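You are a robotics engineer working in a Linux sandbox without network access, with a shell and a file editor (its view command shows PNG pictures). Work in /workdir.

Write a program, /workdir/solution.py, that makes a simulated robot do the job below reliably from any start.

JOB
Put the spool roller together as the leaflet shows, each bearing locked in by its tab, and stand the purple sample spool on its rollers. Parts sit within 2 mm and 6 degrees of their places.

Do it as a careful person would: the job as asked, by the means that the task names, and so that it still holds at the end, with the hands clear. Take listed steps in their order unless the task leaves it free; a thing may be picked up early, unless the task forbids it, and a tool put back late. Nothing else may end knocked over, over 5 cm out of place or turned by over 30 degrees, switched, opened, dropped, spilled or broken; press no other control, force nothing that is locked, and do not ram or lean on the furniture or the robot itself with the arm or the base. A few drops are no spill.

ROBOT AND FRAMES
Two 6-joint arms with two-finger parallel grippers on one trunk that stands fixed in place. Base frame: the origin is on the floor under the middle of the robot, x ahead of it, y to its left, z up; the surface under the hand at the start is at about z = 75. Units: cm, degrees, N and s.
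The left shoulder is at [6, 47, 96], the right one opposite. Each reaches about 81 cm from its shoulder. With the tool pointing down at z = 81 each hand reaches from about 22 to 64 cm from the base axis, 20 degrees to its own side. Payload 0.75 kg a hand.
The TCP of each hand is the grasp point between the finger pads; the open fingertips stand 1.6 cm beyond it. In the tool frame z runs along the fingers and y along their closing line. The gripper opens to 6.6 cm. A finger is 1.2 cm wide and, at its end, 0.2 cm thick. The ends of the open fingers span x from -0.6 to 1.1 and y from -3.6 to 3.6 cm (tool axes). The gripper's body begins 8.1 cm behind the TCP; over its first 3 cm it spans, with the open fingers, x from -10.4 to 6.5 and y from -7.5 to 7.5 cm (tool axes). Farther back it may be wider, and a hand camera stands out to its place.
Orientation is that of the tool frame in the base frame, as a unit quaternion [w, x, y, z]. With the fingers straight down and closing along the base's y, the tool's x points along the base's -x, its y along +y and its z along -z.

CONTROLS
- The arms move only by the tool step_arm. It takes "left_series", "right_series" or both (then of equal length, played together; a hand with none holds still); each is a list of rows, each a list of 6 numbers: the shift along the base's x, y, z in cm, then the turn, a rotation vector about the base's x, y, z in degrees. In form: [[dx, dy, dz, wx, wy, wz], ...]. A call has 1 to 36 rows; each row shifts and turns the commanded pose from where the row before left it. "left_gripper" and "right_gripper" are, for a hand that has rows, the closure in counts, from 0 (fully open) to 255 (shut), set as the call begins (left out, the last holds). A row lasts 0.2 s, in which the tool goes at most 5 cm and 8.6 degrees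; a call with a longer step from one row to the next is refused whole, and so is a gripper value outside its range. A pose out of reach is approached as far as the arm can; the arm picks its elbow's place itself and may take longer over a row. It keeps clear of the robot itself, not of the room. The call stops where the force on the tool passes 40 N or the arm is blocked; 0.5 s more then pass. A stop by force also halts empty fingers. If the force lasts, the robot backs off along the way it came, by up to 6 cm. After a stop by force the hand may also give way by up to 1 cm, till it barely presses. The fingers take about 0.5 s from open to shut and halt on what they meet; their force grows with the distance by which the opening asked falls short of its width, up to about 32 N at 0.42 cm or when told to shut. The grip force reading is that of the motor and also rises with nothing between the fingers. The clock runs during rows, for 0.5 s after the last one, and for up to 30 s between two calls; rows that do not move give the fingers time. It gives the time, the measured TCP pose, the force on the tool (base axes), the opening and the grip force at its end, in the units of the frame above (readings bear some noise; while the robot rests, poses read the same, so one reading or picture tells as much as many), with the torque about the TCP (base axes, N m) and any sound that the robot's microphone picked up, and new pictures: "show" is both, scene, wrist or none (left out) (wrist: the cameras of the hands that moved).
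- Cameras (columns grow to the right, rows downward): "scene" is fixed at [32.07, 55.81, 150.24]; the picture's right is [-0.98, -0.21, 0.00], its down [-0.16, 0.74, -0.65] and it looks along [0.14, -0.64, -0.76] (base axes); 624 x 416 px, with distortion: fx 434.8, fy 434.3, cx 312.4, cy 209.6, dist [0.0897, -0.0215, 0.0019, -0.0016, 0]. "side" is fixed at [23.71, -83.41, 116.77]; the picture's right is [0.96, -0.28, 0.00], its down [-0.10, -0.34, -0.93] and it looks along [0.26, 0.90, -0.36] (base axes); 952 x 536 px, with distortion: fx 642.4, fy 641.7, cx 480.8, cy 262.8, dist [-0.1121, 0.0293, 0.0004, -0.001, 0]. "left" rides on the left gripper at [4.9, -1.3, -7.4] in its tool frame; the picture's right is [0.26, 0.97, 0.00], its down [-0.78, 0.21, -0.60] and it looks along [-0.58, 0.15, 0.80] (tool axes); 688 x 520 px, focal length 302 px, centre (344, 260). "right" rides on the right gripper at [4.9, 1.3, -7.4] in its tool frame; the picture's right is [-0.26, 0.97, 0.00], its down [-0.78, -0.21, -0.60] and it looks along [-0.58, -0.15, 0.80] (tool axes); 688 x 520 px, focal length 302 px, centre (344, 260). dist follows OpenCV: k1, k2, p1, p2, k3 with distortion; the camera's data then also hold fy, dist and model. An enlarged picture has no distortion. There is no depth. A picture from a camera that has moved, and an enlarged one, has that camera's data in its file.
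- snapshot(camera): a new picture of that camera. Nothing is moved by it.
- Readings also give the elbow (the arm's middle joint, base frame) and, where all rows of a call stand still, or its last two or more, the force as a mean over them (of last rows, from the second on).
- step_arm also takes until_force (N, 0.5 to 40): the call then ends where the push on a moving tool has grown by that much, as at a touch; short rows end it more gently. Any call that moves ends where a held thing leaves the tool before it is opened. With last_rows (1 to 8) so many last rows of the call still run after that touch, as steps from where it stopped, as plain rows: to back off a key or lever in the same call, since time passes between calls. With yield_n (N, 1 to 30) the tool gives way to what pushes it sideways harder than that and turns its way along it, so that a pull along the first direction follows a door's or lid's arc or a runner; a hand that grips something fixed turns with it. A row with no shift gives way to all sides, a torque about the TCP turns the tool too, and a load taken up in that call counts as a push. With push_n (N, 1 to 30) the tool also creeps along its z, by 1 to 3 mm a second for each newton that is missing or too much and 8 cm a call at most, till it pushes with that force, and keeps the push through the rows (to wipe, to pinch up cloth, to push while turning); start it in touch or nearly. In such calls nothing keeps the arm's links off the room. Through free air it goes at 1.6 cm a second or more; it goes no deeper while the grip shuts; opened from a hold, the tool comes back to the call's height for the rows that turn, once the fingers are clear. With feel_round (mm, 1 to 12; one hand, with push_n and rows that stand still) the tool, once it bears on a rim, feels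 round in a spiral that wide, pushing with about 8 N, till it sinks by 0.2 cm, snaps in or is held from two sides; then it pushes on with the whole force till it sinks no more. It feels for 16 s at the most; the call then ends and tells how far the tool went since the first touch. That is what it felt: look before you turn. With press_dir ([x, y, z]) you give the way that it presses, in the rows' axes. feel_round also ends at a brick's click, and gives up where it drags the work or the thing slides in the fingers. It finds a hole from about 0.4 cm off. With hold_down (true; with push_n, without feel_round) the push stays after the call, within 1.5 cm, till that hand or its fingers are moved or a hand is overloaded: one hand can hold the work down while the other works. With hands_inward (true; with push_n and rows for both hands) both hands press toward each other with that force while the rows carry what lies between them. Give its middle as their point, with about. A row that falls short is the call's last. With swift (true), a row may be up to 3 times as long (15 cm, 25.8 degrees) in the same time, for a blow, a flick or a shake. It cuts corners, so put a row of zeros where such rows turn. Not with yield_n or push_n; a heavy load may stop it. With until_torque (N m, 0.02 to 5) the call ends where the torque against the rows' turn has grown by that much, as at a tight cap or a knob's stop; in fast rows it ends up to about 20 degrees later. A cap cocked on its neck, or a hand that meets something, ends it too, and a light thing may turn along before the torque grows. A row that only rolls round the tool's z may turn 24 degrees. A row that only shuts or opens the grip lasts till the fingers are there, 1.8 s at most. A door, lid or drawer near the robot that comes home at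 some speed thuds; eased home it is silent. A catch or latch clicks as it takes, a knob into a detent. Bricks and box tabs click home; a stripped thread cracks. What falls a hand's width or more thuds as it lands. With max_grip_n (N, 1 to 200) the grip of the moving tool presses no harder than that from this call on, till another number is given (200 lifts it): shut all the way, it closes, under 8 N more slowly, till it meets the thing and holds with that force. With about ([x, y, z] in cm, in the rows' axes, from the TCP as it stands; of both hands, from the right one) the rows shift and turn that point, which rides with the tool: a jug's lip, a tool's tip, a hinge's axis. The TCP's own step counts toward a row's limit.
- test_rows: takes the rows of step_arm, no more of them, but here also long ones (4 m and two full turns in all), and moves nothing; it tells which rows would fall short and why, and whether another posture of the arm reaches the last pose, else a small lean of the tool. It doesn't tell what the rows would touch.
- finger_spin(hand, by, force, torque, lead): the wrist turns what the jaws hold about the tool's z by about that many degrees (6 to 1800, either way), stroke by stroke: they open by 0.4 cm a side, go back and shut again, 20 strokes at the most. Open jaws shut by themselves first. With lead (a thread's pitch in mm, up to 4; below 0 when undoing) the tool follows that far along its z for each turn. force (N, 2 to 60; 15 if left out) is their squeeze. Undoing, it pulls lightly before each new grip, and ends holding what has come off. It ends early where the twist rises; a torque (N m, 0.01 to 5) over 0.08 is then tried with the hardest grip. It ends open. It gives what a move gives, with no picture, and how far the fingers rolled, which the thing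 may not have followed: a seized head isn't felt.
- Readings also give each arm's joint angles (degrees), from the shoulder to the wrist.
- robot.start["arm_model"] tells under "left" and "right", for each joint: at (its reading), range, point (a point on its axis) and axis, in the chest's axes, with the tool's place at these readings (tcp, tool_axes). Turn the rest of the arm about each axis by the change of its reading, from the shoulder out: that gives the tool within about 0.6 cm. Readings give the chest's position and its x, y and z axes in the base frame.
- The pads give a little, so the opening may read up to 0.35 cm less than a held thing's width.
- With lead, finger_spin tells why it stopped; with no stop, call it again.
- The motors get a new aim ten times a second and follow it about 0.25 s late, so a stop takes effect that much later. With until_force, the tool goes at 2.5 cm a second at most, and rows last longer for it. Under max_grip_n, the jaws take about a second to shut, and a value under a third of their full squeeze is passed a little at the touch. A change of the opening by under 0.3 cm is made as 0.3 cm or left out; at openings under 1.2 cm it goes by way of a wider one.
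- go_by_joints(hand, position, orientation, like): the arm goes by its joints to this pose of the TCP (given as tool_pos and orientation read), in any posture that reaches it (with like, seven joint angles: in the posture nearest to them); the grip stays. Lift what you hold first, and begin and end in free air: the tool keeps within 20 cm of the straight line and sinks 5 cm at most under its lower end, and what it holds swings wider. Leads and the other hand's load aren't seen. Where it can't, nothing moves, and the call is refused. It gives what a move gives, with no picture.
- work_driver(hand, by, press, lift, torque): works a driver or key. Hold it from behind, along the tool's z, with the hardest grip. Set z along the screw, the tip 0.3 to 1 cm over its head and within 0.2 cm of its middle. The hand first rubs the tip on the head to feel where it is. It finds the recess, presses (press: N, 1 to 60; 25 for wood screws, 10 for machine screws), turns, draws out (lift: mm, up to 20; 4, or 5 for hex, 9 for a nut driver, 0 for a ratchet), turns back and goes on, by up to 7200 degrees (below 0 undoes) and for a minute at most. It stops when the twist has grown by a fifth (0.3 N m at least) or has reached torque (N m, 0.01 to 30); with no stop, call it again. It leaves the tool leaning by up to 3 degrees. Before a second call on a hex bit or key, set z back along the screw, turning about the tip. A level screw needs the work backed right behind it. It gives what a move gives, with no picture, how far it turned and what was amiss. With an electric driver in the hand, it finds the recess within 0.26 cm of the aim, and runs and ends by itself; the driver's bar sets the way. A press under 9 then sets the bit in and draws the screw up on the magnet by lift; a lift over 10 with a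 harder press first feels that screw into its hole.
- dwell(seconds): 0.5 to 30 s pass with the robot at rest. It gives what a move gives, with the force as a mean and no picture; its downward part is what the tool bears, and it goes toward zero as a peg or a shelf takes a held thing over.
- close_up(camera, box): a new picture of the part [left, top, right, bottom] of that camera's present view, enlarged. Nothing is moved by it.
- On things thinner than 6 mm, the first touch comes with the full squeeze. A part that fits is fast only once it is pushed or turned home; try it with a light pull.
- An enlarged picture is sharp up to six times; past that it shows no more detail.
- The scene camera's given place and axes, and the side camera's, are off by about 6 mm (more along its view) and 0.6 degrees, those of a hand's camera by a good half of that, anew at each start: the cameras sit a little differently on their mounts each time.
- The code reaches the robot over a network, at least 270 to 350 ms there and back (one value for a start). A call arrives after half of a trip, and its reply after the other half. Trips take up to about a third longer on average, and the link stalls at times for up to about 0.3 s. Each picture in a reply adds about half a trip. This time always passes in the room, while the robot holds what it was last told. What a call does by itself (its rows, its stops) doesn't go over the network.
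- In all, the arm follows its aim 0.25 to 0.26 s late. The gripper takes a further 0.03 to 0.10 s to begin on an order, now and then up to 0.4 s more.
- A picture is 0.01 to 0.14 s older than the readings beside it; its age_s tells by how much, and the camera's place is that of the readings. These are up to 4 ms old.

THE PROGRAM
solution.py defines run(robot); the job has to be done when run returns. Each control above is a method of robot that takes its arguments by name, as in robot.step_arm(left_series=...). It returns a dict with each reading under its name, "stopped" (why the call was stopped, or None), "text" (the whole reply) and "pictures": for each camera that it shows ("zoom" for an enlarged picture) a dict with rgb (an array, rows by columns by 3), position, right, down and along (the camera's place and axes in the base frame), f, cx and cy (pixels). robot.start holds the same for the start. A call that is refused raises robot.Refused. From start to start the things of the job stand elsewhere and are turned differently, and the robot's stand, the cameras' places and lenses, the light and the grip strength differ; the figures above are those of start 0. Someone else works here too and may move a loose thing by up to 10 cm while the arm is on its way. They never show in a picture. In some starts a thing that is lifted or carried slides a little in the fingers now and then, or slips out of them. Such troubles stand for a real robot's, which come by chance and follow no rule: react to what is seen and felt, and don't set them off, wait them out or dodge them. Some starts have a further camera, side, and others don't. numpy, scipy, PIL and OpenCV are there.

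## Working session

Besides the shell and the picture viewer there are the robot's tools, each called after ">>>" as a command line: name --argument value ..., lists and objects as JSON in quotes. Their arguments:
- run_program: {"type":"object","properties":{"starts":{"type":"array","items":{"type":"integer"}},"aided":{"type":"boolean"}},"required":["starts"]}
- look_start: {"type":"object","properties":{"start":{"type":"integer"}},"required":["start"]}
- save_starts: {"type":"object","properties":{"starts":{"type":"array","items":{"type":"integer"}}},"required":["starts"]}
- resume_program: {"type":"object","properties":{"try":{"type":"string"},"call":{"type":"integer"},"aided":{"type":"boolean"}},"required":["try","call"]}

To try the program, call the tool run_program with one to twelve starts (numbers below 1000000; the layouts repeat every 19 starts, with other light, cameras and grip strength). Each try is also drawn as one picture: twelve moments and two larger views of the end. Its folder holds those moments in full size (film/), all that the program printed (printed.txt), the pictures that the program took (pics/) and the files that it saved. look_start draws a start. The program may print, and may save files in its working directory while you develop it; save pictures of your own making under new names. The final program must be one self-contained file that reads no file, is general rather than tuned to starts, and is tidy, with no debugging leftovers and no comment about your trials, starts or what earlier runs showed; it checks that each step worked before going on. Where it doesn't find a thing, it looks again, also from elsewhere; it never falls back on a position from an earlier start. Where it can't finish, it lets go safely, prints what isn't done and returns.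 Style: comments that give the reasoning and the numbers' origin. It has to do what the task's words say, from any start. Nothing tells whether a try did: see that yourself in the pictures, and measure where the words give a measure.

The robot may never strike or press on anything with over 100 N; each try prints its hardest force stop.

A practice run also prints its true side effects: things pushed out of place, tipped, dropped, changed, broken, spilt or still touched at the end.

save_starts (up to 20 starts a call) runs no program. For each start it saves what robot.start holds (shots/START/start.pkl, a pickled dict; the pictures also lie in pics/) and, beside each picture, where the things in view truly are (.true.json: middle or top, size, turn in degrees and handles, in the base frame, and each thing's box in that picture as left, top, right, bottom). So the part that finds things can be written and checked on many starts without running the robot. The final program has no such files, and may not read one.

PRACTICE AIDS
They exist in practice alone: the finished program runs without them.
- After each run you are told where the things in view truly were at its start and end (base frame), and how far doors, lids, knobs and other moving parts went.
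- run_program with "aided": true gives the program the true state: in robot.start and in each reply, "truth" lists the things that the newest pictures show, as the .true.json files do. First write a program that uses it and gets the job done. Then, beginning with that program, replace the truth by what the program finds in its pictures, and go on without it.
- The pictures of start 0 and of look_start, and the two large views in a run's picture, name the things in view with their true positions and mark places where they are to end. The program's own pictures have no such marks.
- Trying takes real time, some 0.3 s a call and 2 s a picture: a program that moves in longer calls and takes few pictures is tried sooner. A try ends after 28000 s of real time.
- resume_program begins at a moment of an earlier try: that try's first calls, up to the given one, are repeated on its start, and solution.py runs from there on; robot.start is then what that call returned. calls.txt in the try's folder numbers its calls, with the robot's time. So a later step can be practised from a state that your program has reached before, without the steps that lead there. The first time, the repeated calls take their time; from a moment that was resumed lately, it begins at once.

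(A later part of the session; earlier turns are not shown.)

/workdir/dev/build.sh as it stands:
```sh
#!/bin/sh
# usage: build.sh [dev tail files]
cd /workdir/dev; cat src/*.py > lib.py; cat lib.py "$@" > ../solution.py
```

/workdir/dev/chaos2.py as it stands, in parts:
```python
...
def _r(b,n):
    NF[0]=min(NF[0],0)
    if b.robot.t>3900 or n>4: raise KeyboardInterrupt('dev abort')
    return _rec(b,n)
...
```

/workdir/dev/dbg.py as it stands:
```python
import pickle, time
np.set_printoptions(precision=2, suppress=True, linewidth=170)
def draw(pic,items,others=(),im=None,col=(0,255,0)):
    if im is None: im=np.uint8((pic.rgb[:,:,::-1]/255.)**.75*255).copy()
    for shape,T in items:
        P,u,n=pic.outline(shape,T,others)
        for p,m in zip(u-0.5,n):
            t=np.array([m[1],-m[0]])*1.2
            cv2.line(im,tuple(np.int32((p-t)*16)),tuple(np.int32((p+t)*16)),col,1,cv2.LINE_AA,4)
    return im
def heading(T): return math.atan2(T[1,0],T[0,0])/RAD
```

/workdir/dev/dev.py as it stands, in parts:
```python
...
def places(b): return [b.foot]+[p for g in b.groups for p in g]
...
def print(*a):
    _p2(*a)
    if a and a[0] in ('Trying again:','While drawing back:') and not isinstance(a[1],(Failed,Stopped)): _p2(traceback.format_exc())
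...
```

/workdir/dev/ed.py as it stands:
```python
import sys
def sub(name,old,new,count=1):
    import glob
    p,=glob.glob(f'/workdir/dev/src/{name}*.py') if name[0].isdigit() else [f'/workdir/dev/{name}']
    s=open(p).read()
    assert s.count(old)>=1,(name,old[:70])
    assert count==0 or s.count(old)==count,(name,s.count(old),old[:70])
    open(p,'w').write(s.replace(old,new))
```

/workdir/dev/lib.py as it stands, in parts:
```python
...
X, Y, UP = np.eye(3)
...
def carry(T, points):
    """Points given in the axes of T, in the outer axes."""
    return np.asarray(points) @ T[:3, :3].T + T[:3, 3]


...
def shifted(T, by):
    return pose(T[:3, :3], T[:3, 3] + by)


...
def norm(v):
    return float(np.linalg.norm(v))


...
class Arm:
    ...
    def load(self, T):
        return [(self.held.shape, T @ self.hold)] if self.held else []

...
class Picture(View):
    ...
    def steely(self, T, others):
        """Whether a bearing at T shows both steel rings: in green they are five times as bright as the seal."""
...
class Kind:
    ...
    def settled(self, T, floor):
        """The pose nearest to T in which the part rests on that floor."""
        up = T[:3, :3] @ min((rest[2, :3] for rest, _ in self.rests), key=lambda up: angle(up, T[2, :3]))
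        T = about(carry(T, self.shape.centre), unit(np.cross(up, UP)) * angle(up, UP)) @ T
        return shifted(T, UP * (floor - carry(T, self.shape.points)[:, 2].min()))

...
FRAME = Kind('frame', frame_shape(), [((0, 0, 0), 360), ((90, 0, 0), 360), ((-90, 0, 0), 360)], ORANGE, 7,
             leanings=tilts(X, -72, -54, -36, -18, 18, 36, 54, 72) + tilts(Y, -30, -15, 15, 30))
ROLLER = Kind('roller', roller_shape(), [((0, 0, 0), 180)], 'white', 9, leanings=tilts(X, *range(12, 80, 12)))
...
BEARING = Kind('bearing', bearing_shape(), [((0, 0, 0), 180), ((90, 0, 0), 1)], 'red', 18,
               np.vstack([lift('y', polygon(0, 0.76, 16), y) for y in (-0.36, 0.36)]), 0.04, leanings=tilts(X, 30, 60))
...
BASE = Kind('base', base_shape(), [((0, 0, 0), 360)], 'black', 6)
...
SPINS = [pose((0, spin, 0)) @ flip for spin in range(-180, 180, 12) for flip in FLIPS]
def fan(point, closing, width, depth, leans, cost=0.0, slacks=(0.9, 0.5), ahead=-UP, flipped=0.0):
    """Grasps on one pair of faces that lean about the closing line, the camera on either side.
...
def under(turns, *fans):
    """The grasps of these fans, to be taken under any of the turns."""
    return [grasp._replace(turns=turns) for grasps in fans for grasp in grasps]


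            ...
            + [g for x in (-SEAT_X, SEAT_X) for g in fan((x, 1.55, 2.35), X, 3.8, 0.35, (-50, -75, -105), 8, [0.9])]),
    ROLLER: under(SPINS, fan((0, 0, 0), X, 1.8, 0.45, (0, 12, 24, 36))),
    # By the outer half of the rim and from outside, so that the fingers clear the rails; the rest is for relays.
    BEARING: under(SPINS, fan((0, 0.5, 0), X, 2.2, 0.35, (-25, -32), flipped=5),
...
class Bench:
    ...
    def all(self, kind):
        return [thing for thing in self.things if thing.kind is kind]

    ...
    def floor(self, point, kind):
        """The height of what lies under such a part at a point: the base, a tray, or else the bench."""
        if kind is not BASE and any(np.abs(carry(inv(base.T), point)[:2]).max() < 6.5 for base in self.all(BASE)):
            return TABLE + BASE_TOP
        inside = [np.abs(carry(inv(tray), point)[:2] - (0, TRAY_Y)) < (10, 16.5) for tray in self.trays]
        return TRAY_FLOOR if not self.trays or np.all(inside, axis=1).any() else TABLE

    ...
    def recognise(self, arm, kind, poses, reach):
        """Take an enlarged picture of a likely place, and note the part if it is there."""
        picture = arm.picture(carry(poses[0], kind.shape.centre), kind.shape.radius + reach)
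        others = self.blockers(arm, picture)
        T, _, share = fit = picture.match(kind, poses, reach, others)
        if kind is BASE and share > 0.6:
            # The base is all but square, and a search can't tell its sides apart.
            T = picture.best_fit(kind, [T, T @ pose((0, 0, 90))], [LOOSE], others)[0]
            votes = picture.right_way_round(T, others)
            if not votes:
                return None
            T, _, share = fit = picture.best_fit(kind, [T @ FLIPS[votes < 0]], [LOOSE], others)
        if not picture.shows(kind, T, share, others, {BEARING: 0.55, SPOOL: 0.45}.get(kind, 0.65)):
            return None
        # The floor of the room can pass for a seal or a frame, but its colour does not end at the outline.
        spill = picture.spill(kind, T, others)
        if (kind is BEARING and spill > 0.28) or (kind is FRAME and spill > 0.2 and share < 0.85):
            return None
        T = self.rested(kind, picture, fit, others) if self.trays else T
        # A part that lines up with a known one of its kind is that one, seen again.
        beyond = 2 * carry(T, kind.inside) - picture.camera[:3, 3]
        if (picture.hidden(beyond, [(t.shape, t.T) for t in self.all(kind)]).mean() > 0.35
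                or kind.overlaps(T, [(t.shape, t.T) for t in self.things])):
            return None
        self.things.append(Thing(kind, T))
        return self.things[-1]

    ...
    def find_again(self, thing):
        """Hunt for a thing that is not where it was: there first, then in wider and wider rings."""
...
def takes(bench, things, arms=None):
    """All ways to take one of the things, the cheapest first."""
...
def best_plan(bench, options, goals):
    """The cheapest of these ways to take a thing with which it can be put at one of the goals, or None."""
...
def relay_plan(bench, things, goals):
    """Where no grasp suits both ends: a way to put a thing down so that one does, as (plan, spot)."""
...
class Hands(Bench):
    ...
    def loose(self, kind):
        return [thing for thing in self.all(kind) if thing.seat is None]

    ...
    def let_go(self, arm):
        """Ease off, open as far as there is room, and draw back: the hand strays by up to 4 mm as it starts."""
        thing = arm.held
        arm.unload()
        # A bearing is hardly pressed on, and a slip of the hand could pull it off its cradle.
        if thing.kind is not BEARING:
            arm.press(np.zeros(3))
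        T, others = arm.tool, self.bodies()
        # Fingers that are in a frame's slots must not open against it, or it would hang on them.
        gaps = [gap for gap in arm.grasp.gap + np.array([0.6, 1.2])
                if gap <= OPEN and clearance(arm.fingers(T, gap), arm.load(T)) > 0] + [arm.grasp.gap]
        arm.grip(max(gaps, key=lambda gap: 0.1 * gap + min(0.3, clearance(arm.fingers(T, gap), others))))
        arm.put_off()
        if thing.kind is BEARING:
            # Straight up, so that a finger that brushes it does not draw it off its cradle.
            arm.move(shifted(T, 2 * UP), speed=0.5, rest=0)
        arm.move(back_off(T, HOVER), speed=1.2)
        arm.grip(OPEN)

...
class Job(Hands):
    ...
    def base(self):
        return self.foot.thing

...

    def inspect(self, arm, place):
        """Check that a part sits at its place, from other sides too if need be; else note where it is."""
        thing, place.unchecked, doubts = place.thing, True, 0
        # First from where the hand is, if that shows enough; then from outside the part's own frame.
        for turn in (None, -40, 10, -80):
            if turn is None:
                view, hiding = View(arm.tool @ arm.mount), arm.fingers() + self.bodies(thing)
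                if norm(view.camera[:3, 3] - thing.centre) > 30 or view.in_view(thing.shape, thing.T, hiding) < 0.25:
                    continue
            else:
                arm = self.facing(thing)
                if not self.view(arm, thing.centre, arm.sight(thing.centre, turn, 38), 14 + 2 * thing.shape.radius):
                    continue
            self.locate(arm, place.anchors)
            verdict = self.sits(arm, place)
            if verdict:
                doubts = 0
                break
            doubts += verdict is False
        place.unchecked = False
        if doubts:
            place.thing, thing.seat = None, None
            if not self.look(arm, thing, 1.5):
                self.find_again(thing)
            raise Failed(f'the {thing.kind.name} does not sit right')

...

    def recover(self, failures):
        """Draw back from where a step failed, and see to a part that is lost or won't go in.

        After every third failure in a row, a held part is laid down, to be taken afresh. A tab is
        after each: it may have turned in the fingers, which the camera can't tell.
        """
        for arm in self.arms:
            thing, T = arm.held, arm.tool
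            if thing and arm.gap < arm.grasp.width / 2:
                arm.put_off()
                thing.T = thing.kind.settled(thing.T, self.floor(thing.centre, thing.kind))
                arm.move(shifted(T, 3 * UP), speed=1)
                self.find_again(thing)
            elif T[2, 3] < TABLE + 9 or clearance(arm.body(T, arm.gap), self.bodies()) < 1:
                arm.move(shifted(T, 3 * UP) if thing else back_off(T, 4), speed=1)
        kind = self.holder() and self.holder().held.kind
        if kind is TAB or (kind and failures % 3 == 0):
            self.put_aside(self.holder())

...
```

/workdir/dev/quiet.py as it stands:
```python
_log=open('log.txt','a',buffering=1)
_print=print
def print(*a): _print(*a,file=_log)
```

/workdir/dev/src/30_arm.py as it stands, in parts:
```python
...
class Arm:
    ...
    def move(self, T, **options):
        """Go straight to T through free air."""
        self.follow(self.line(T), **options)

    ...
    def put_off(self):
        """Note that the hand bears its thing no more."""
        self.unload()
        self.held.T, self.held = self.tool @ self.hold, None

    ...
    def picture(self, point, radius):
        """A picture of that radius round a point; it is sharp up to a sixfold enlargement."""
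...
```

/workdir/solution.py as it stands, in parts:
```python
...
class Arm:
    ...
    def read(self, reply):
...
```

```bash
cd /workdir/dev; cp -r src src_bak15; cat > /tmp/ed1.py <<'EOF'
from ed import sub
sub('70', """        if (kind is BEARING and spill > 0.28) or (kind is FRAME and spill > 0.2 and share < 0.85):
            return None
""", """        if kind is FRAME and spill > 0.2 and share < 0.85:
            return None
        if kind is BEARING and spill > (0.28 if picture.steely(T, others) else 0.1):
            return None
""")
sub('50', """    ROLLER: under(SPINS, fan((0, 0, 0), X, 1.8, 0.45, (0, 12, 24, 36))),
""", """    # By its body; one that lies along a wall, by the flanges' outer faces above the stubs.
    ROLLER: under(SPINS, fan((0, 0, 0), X, 1.8, 0.45, (0, 12, 24, 36)), fan((0, 0, 0.95), Y, 6.0, 0.3, [0], 6, [0.6])),
""")
sub('90', '''    def inspect(self, arm, place):
        """Check that a part sits at its place, from other sides too if need be; else note where it is."""
        thing, place.unchecked, doubts = place.thing, True, 0
''', '''    def inspect(self, arm, place, doubts=0):
        """Check that a part sits at its place, from other sides too if need be; else note where it is."""
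        thing, place.unchecked = place.thing, True
''')
sub('90', '''    def recover(self, failures):
''', '''    def trace(self, arm, thing):
        """Find a part that has slipped out of this hand; from just over its place, it may have dropped in."""
        for place in self.places[1:] if self.base else []:
            T = self.base.T @ place.T
            if place.kind is thing.kind and not place.thing and norm((thing.T - T)[:2] @ (*thing.shape.centre, 1)) < 1.5:
                place.thing, thing.seat, thing.T = thing, place.T, T
                return self.inspect(arm, place, doubts=1)
        thing.T = thing.kind.settled(thing.T, self.floor(thing.centre, thing.kind))
        self.find_again(thing)

    def recover(self, failures):
''')
sub('90', '''                arm.put_off()
                thing.T = thing.kind.settled(thing.T, self.floor(thing.centre, thing.kind))
                arm.move(shifted(T, 3 * UP), speed=1)
                self.find_again(thing)
''', '''                arm.put_off()
                arm.move(shifted(T, 3 * UP), speed=1)
                self.trace(arm, thing)
''')
EOF
PYTHONPATH=. python3 /tmp/ed1.py; cat src/30_arm.py | sed -n 1,280p
```

```text
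# --------------------------------------------------------------------------------------------- Arms
# Joints are in the order waist, shoulder, elbow, forearm roll, wrist pitch, wrist roll.

# From the robot's arm model: the links' lengths, and the upper arm's slant at zero.
UPPER_ARM, FOREARM, HAND, ELBOW_BEND = 30.594, 30.0, 20.0, 11.31
# The joints' working ranges: those of the arm model or less, so that there is room to correct.
JOINTS_FROM, JOINTS_TO = np.array([-60, -60, 0, -110, 18, -168]), np.array([130, 67, 160, 110, 121, 168])
# The tool pointing straight down.
DOWN = np.diag([-1.0, 1.0, -1.0])
# The widest gap, and the middle of the pads, which lies off the TCP (see FINGER).
OPEN, PAD_X = 6.6, 0.35
PAD = np.array([PAD_X, 0, 1.2])
# The hand cameras' pictures, in pixels.
VIEW, FOCAL = np.array([688, 520]), 302.3
# The servos' gains of this type of arm in N m/rad, turned into N cm a degree.
STIFFNESS = np.array([43, 265, 227, 78, 37, 10.4]) * 100 * RAD
# Measured as the gap between aims and readings: how far an aim must lead before friction lets the
# joint follow, and how far each joint sags when the upper arm, the forearm, the tool's z or its x is level.
DEAD_BAND = np.array([0.2, 0.72, 0.43, 0.1, 0.1, 0.3])
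WEIGHT = np.array([[0, 0, 0, 0], [1.0, 0.46, 0.09, 0], [0, 0.62, 0, 0],
                   [0, 0, 0.63, 0], [0, 0, 0.52, 0], [0, 0, 0, -0.23]])
MOST_ROWS = 36


class Stopped(Exception):
    """A move ended early."""


def play(orders, gap=None):
    """Send joint aims, a row each, to one arm or to both: orders is {arm: aims}."""
    rows = {arm: arm.rows(aims) for arm, aims in orders.items()}
    grips = {} if gap is None else {arm.name + '_gripper': round(255 * (1 - min(gap, OPEN) / OPEN)) for arm in orders}
    first = next(iter(orders))
    for i in range(0, len(rows[first]), MOST_ROWS):
        reply = first.robot.step_arm(**{arm.name + '_series': rows[arm][i:i + MOST_ROWS] for arm in orders}, **grips)
        for arm, aims in orders.items():
            arm.read(reply)
            arm.aim = aims[:i + MOST_ROWS][-1]
        if reply['stopped']:
            for arm in orders:
                arm.take_aim()
            raise Stopped(reply['stopped'])
        # Friction alone shows as up to 15 N, and no step here needs more than 10 N besides.
        if max(norm(arm.force) for arm in orders) > 28:
            raise Stopped('the hand presses on something')


class Arm:
    """One arm, moved in true poses: its readings are corrected by what its camera has seen.

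    q are the joint angles as read, aim those that the robot steers for. The force reading drowns
    in friction, so a touch is told by where the hand gets to, and a force is made by aiming beyond.
    """

    def __init__(self, robot, name):
        self.robot, self.name = robot, name
        self.side = 1 if name == 'left' else -1
        self.shoulder = np.array([6.0, 47.0 * self.side, 96.0])
        self.signs = np.array([-self.side, 1, 1, -self.side, 1, -self.side])
        self.read(robot.start)
        # way tells on which side of its dead band each aim lies; sag is what WEIGHT leaves unexplained.
        self.aim, self.way = self.q.copy(), np.zeros(6)
        self.sag, self.empty_sag = np.zeros(6), np.zeros(6)
        self.held, self.hold, self.grasp = None, None, None
        self.drawn_mount, self.skew = inv(self.read_pose) @ camera_pose(robot.start['pictures'][name]), np.zeros(3)
        self.set_errors(np.zeros(18))

    def set_errors(self, errors):
        """Offsets of the six joints, of the arm's foot (a nudge) and of the camera on its mount (a nudge)."""
        self.errors = errors
        self.foot = nudge(pose(at=self.shoulder), errors[6:12]) @ pose(at=-self.shoulder)
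        self.mount = nudge(self.drawn_mount, errors[12:])

    def links(self, q):
        """The tool's pose by the drawing, with each joint's axis and a point on it."""
        a = q * self.signs
        turned = rot((0, 0, a[0]))
        forearm = turned @ rot((0, a[1] + a[2], 0))
        rolled = forearm @ rot((0, 0, a[3]))
        R = rolled @ rot((0, a[4], 0)) @ rot((0, 0, a[5]))
        elbow = self.shoulder + UPPER_ARM * (turned @ rot((0, a[1] + ELBOW_BEND, 0)))[:, 2]
        wrist = elbow + FOREARM * forearm[:, 2]
        axes = np.array([UP, turned[:, 1], turned[:, 1], forearm[:, 2], rolled[:, 1], R[:, 2]])
        points = np.array([self.shoulder, self.shoulder, elbow, wrist, wrist, wrist])
        return pose(R, wrist + HAND * R[:, 2]), axes * self.signs[:, None], points

    def solve(self, T, least_bend=0.0):
        """The joint angles (elbow up) of a pose by the drawing; the arm stretches out if it is too far."""
        x, y, z = T[:3, 3] - HAND * T[:3, 2] - self.shoulder
        cos = (x * x + y * y + z * z - UPPER_ARM ** 2 - FOREARM ** 2) / (2 * UPPER_ARM * FOREARM)
        bend = max(least_bend * RAD, math.acos(min(1.0, max(-1.0, cos))))
        heading = math.atan2(y, x)
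        rise = math.atan2(math.hypot(x, y), z) - math.atan2(FOREARM * math.sin(bend),
                                                            UPPER_ARM + FOREARM * math.cos(bend))
        M = (rot((0, 0, heading / RAD)) @ rot((0, (rise + bend) / RAD, 0))).T @ T[:3, :3]
        q = np.array([heading, rise, bend, math.atan2(M[1, 2], M[0, 2]),
                      math.acos(min(1.0, max(-1.0, M[2, 2]))), math.atan2(M[2, 1], -M[2, 0])])
        return q / RAD * self.signs + [0, -ELBOW_BEND, ELBOW_BEND, 0, 0, 0]

    def tool_at(self, q):
        """The tool's true pose at these readings."""
        return self.foot @ self.links(q + self.errors[:6])[0]

    def joints_for(self, T):
        """The readings at a true pose. The robot follows no aim with a straighter elbow than 18 degrees."""
        return self.solve(inv(self.foot) @ T, 18) - self.errors[:6]

    def room(self, T):
        """By how many degrees the joints keep inside their working ranges at this pose."""
        q = self.joints_for(T)
        stretch = norm(T[:3, 3] - HAND * T[:3, 2] - carry(self.foot, self.shoulder))
        # At those 18 degrees the wrist is 59.8 cm out, and a centimetre less is worth 6 degrees or more.
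        return min(np.min(q - JOINTS_FROM), np.min(JOINTS_TO - q), 6 * (59.8 - stretch))

    @property
    def tool(self):
        return self.tool_at(self.q)

    def read(self, reply):
        w, *v = reply[self.name + '_orientation']
        turn = unit(np.array(v)) * 2 * math.atan2(norm(v), w) / RAD
        self.read_pose = pose(turn, reply[self.name + '_tool_pos'])
        # The pose is given more finely than the joint angles are.
        self.q = self.solve(self.read_pose)
        self.gap = reply[self.name + '_finger_gap']
        self.force = np.array(reply[self.name + '_contact_force'])
        self.reply = reply

    def rows(self, aims):
        """The rows of step_arm that lead from the present aim through these."""
        poses = [self.links(q)[0] for q in [self.aim, *aims]]
        return [apart(b, a).tolist() for a, b in zip(poses, poses[1:])]

    def take_aim(self):
        """Give the arm its own pose as its aim, so that the aim is known again."""
        self.aim, self.way = self.q.copy(), np.zeros(6)
        with contextlib.suppress(self.robot.Refused):
            self.read(self.robot.go_by_joints(hand=self.name, position=list(self.reply[self.name + '_tool_pos']),
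                                              orientation=list(self.reply[self.name + '_orientation'])))

    def droop(self, q):
        """How far the aims must lead the joints to carry the arm's weight."""
        T, axes, points = self.links(q)
        levers = np.array([unit(points[2] - points[1]), unit(points[3] - points[2]), T[:3, 2], T[:3, 0]])
        return self.sag + (axes * (WEIGHT @ np.cross(levers, UP))).sum(1)

    def take_up_slack(self, way, aim):
        """The aim, moved across each joint's dead band to the side that the joint is to go."""
        before, self.way = self.way, np.clip(way, -1, 1)
        return aim + DEAD_BAND * (self.way - before)

    def pressing(self, T, force, rows=3):
        """Aims that lead to T and beyond it by as much as makes the soft joints push with that force."""
        q = self.joints_for(T)
        _, axes, points = self.links(q)
        bend = np.cross(axes, carry(T, PAD) - points) @ force / STIFFNESS
        start = self.take_up_slack((q - self.q) / 0.1 + bend / DEAD_BAND, self.aim)
        goal = q + self.droop(q) + bend + DEAD_BAND * self.way
        return [start + (goal - start) * i / rows for i in range(rows + 1)]

    def press(self, force):
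        """Push with that force from where the hand is."""
        play({self: self.pressing(self.tool, force)})

    def follow(self, path, speed=2.5, rest=2, learn=0.25, gap=None):
        """Move through joint angles at most speed cm a row, rest some rows, and learn that share of the sag."""
        aims, before, last = [], self.q, self.aim
        for q in path:
            ready = self.take_up_slack((q - before) / 0.1, last)
            if not aims and speed <= 1.5:
                # Else the joints would set off one by one, and the hand stray by up to 4 mm.
                aims, last = [ready], ready
            goal = q + self.droop(q) + DEAD_BAND * self.way
            step = apart(self.links(goal)[0], self.links(last)[0])
            # A row may turn by 8.6 degrees; 6.5 leave room for the bow of a way by the joints.
            n = math.ceil(max(norm(step[:3]) / speed, np.abs(goal - last).max() / (2.4 * speed),
                              norm(step[3:]) / 6.5, 1e-6))
            aims += [last + (goal - last) * (i + 1) / n for i in range(n)]
            start, before, last = before, q, goal
        play({self: aims + [last] * rest}, gap)
        slack = self.aim - self.q - self.droop(self.q)
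        # Friction and load together keep no joint more than 2 degrees from its aim.
        if learn and np.abs(slack).max() > 4:
            self.take_aim()
            raise Stopped(f'the {self.name} arm is held back')
        moved = np.abs(self.q - start) > 0.12
        expected = np.where(moved, DEAD_BAND * np.sign(self.q - start), np.clip(slack, -DEAD_BAND, DEAD_BAND))
        self.sag += (slack - expected) * learn

    def line(self, T, start=None):
        """Joint angles along the straight way to T, at most 2 cm and 5 degrees apart."""
        start = self.tool if start is None else start
        step = apart(T, start)
        n = math.ceil(max(norm(step[:3]) / 2.0, norm(step[3:]) / 5, 1e-6))
        return [self.joints_for(nudge(start, step * (i + 1) / n)) for i in range(n)]

    def move(self, T, **options):
        """Go straight to T through free air."""
        self.follow(self.line(T), **options)

    def glide(self, *poses, speed=0.25):
        """Move slowly through these poses, on a way where the tool may touch something."""
        path = [q for a, b in zip((self.tool, *poses), poses) for q in self.line(b, a)]
        self.follow(path, speed, rest=1, learn=0)

    def settle(self, T, point=PAD):
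        """Correct until a point of the tool is where it would be at T; the joints scatter by 1 mm."""
        for _ in range(3):
            if norm((carry(self.tool, point) - carry(T, point)) * [1, 1, 0.6]) < 0.1:
                break
            self.follow([self.joints_for(T)], rest=1)

    def grip(self, gap):
        """Set the fingers; four rows at rest cover their delay and their half second of travel."""
        play({self: [self.aim] * 4}, gap)

    def take_up(self, thing, grasp, hold):
        """Note that the hand has a thing, at the pose hold in the tool's axes."""
        self.held, self.grasp, self.hold, self.empty_sag = thing, grasp, hold, self.sag.copy()

    def unload(self):
        """Forget the sag that came from the held thing's weight; the small parts cause none to speak of."""
        if self.held.kind in (BASE, SPOOL):
            self.sag = self.empty_sag.copy()

    def put_off(self):
        """Note that the hand bears its thing no more."""
        self.unload()
        self.held.T, self.held = self.tool @ self.hold, None

    def fingers(self, T=None, gap=None):
        """The fingers as (shape, pose), with the tool at T."""
        T, gap = self.tool if T is None else T, self.gap if gap is None else gap
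        return [(shape, T @ pose(at=(0, side * gap / 2, 0))) for side, shape in FINGERS.items()]

    def bulk(self, T):
        """The gripper's body and the forearm as (shape, pose), with the tool at T."""
        _, axes, points = self.links(self.joints_for(T) + self.errors[:6])
        along = unit(points[3] - points[2])
        forearm = self.foot @ pose(np.array([np.cross(axes[2], along), axes[2], along]).T, points[2])
        return [(PALM, T), (FOREARM_BODY, forearm)]

    def load(self, T):
        return [(self.held.shape, T @ self.hold)] if self.held else []

    def body(self, T, gap):
        return self.fingers(T, gap) + self.bulk(T) + self.load(T)

    def sight(self, point, turn, tilt):
        """A way up from point: tilt off the vertical, and turned inward from the way to the shoulder."""
        x, y, _ = self.shoulder - point
        return rot((0, 0, math.atan2(y, x) / RAD + self.side * turn)) @ rot((0, tilt, 0)) @ UP

    def find_skew(self):
        """The camera's given place is off the readings by a shift of up to 1.5 mm that does not turn with the hand.

        So with the hand rolled to one side and then to the other, it can be told from the camera's mount.
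        """
        middle, mounts = self.q.copy(), []
        for roll in (-90, 90):
            self.follow([middle + (0, 0, 0, 0, 0, roll)], 4, rest=4)
            camera = camera_pose(self.robot.snapshot(camera=self.name)['pictures'][self.name])
            mounts.append(inv(self.read_pose) @ camera)
        self.drawn_mount = nudge(mounts[0], apart(mounts[1], mounts[0]) / 2)
        self.skew = apart(self.read_pose @ self.drawn_mount, camera)[:3]
        self.set_errors(self.errors)

    def picture(self, point, radius):
        """A picture of that radius round a point; it is sharp up to a sixfold enlargement."""
        x, y, z = carry(inv(self.tool @ self.mount), point)
        z = max(z, 1.0)
        half = VIEW / 2 * np.clip(radius * FOCAL / z / (VIEW[1] / 2), 1 / 6, 1)
        middle = np.clip(VIEW / 2 + np.array([x, y]) * FOCAL / z, half, VIEW - half)
        reply = self.robot.close_up(camera=self.name, box=[round(v) for v in (*(middle - half), *(middle + half))])
        raw, = reply['pictures'].values()
        # Between calls the arm creeps by 0.1 mm a second; the camera's given place tells how far.
        self.q = self.solve(shifted(camera_pose(raw), self.skew) @ inv(self.drawn_mount))
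        return Picture(raw, self.tool @ self.mount, self.fingers() + self.load(self.tool))
```

```bash
cd /workdir/dev; cat > /tmp/ed2.py <<'EOF'
from ed import sub
sub('90', '''        for place in self.places[1:] if self.base else []:
            T = self.base.T @ place.T
            if place.kind is thing.kind and not place.thing and norm((thing.T - T)[:2] @ (*thing.shape.centre, 1)) < 1.5:
''', '''        for place in self.places if self.base else []:
            T = self.base.T @ place.T
            beside = norm((carry(T, thing.shape.centre) - thing.centre)[:2])
            # The hand stops a good centimetre after the part has left it.
            if place.kind is thing.kind and not place.thing and beside < 1.5:
''')
EOF
PYTHONPATH=. python3 /tmp/ed2.py; ./build.sh dbg.py quiet.py dev.py chaos2.py; python3 lint.py; awk 'length>120' lib.py; grep -n "inspect" dbg.py dev.py quiet.py full.py | head; ls ../runs/055_start235/cp_* | tr '\n' ' '; cat > t25.py <<'EOF'
from ld import *
import time,glob
cps=sorted(int(f.split('_')[-1][:-4]) for f in glob.glob('/workdir/runs/055_start235/cp_*.pkl'))
b=load('055_start235',cps[-1]); b.foot.thing=b.all(BASE)[0]
f=min(b.loose(ROLLER),key=lambda t:norm(t.centre-b.base.centre)); print(f.centre)
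goals=[b.base.T@p.T for p in b.groups[1] if not p.thing]
t=time.time()
tk=takes(b,[f]); print(len(tk),[(round(t.cost,1),t.arm.name,t.grasp.width) for t in tk])
print(best_plan(b,tk,goals))
p,s=relay_plan(b,[f],goals); print(p and (p.cost,p.arm.name,p.grasp.width),s,time.time()-t)
EOF
python3 t25.py
```

```text
undefined set()
attrs set()
unused ['run'] []
dev.py:52:            if after and name in('see_hold','inspect'): after(self,'FAIL',*a,**k)
dev.py:92:wrap(Job,'next_step',lambda b,r: checkpoint(b,r and (r.__name__ if not hasattr(r,'func') else r.func.__name__+' '+(r.args[-1] if r.func.__name__=='inspect' else r.args[0][0]).kind.name)))
../runs/055_start235/cp_0.pkl ../runs/055_start235/cp_151.pkl ../runs/055_start235/cp_187.pkl ../runs/055_start235/cp_212.pkl ../runs/055_start235/cp_227.pkl ../runs/055_start235/cp_269.pkl ../runs/055_start235/cp_289.pkl ../runs/055_start235/cp_433.pkl ../runs/055_start235/cp_566.pkl ../runs/055_start235/cp_697.pkl ../runs/055_start235/cp_817.pkl ../runs/055_start235/cp_99.pkl [50.08 -0.29 77.6 ]
2 [(np.float64(9.4), 'right', 6.0), (np.float64(9.4), 'right', 6.0)]
None
(np.float64(11.848657856253546), 'right', 6.0) [[  0.    -1.     0.    45.41]
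 [  1.     0.     0.   -21.62]
 [  0.     0.     1.    76.7 ]
 [  0.     0.     0.     1.  ]] 3.1266872882843018
```

```bash
cd /workdir/dev; sed -i 's/b.robot.t>3900 or n>4/b.robot.t>3900 or n>7/' chaos2.py; ./build.sh dbg.py quiet.py dev.py chaos2.py; python3 -c "import ast;ast.parse(open('../solution.py').read())"
```

```text
(no output)
```

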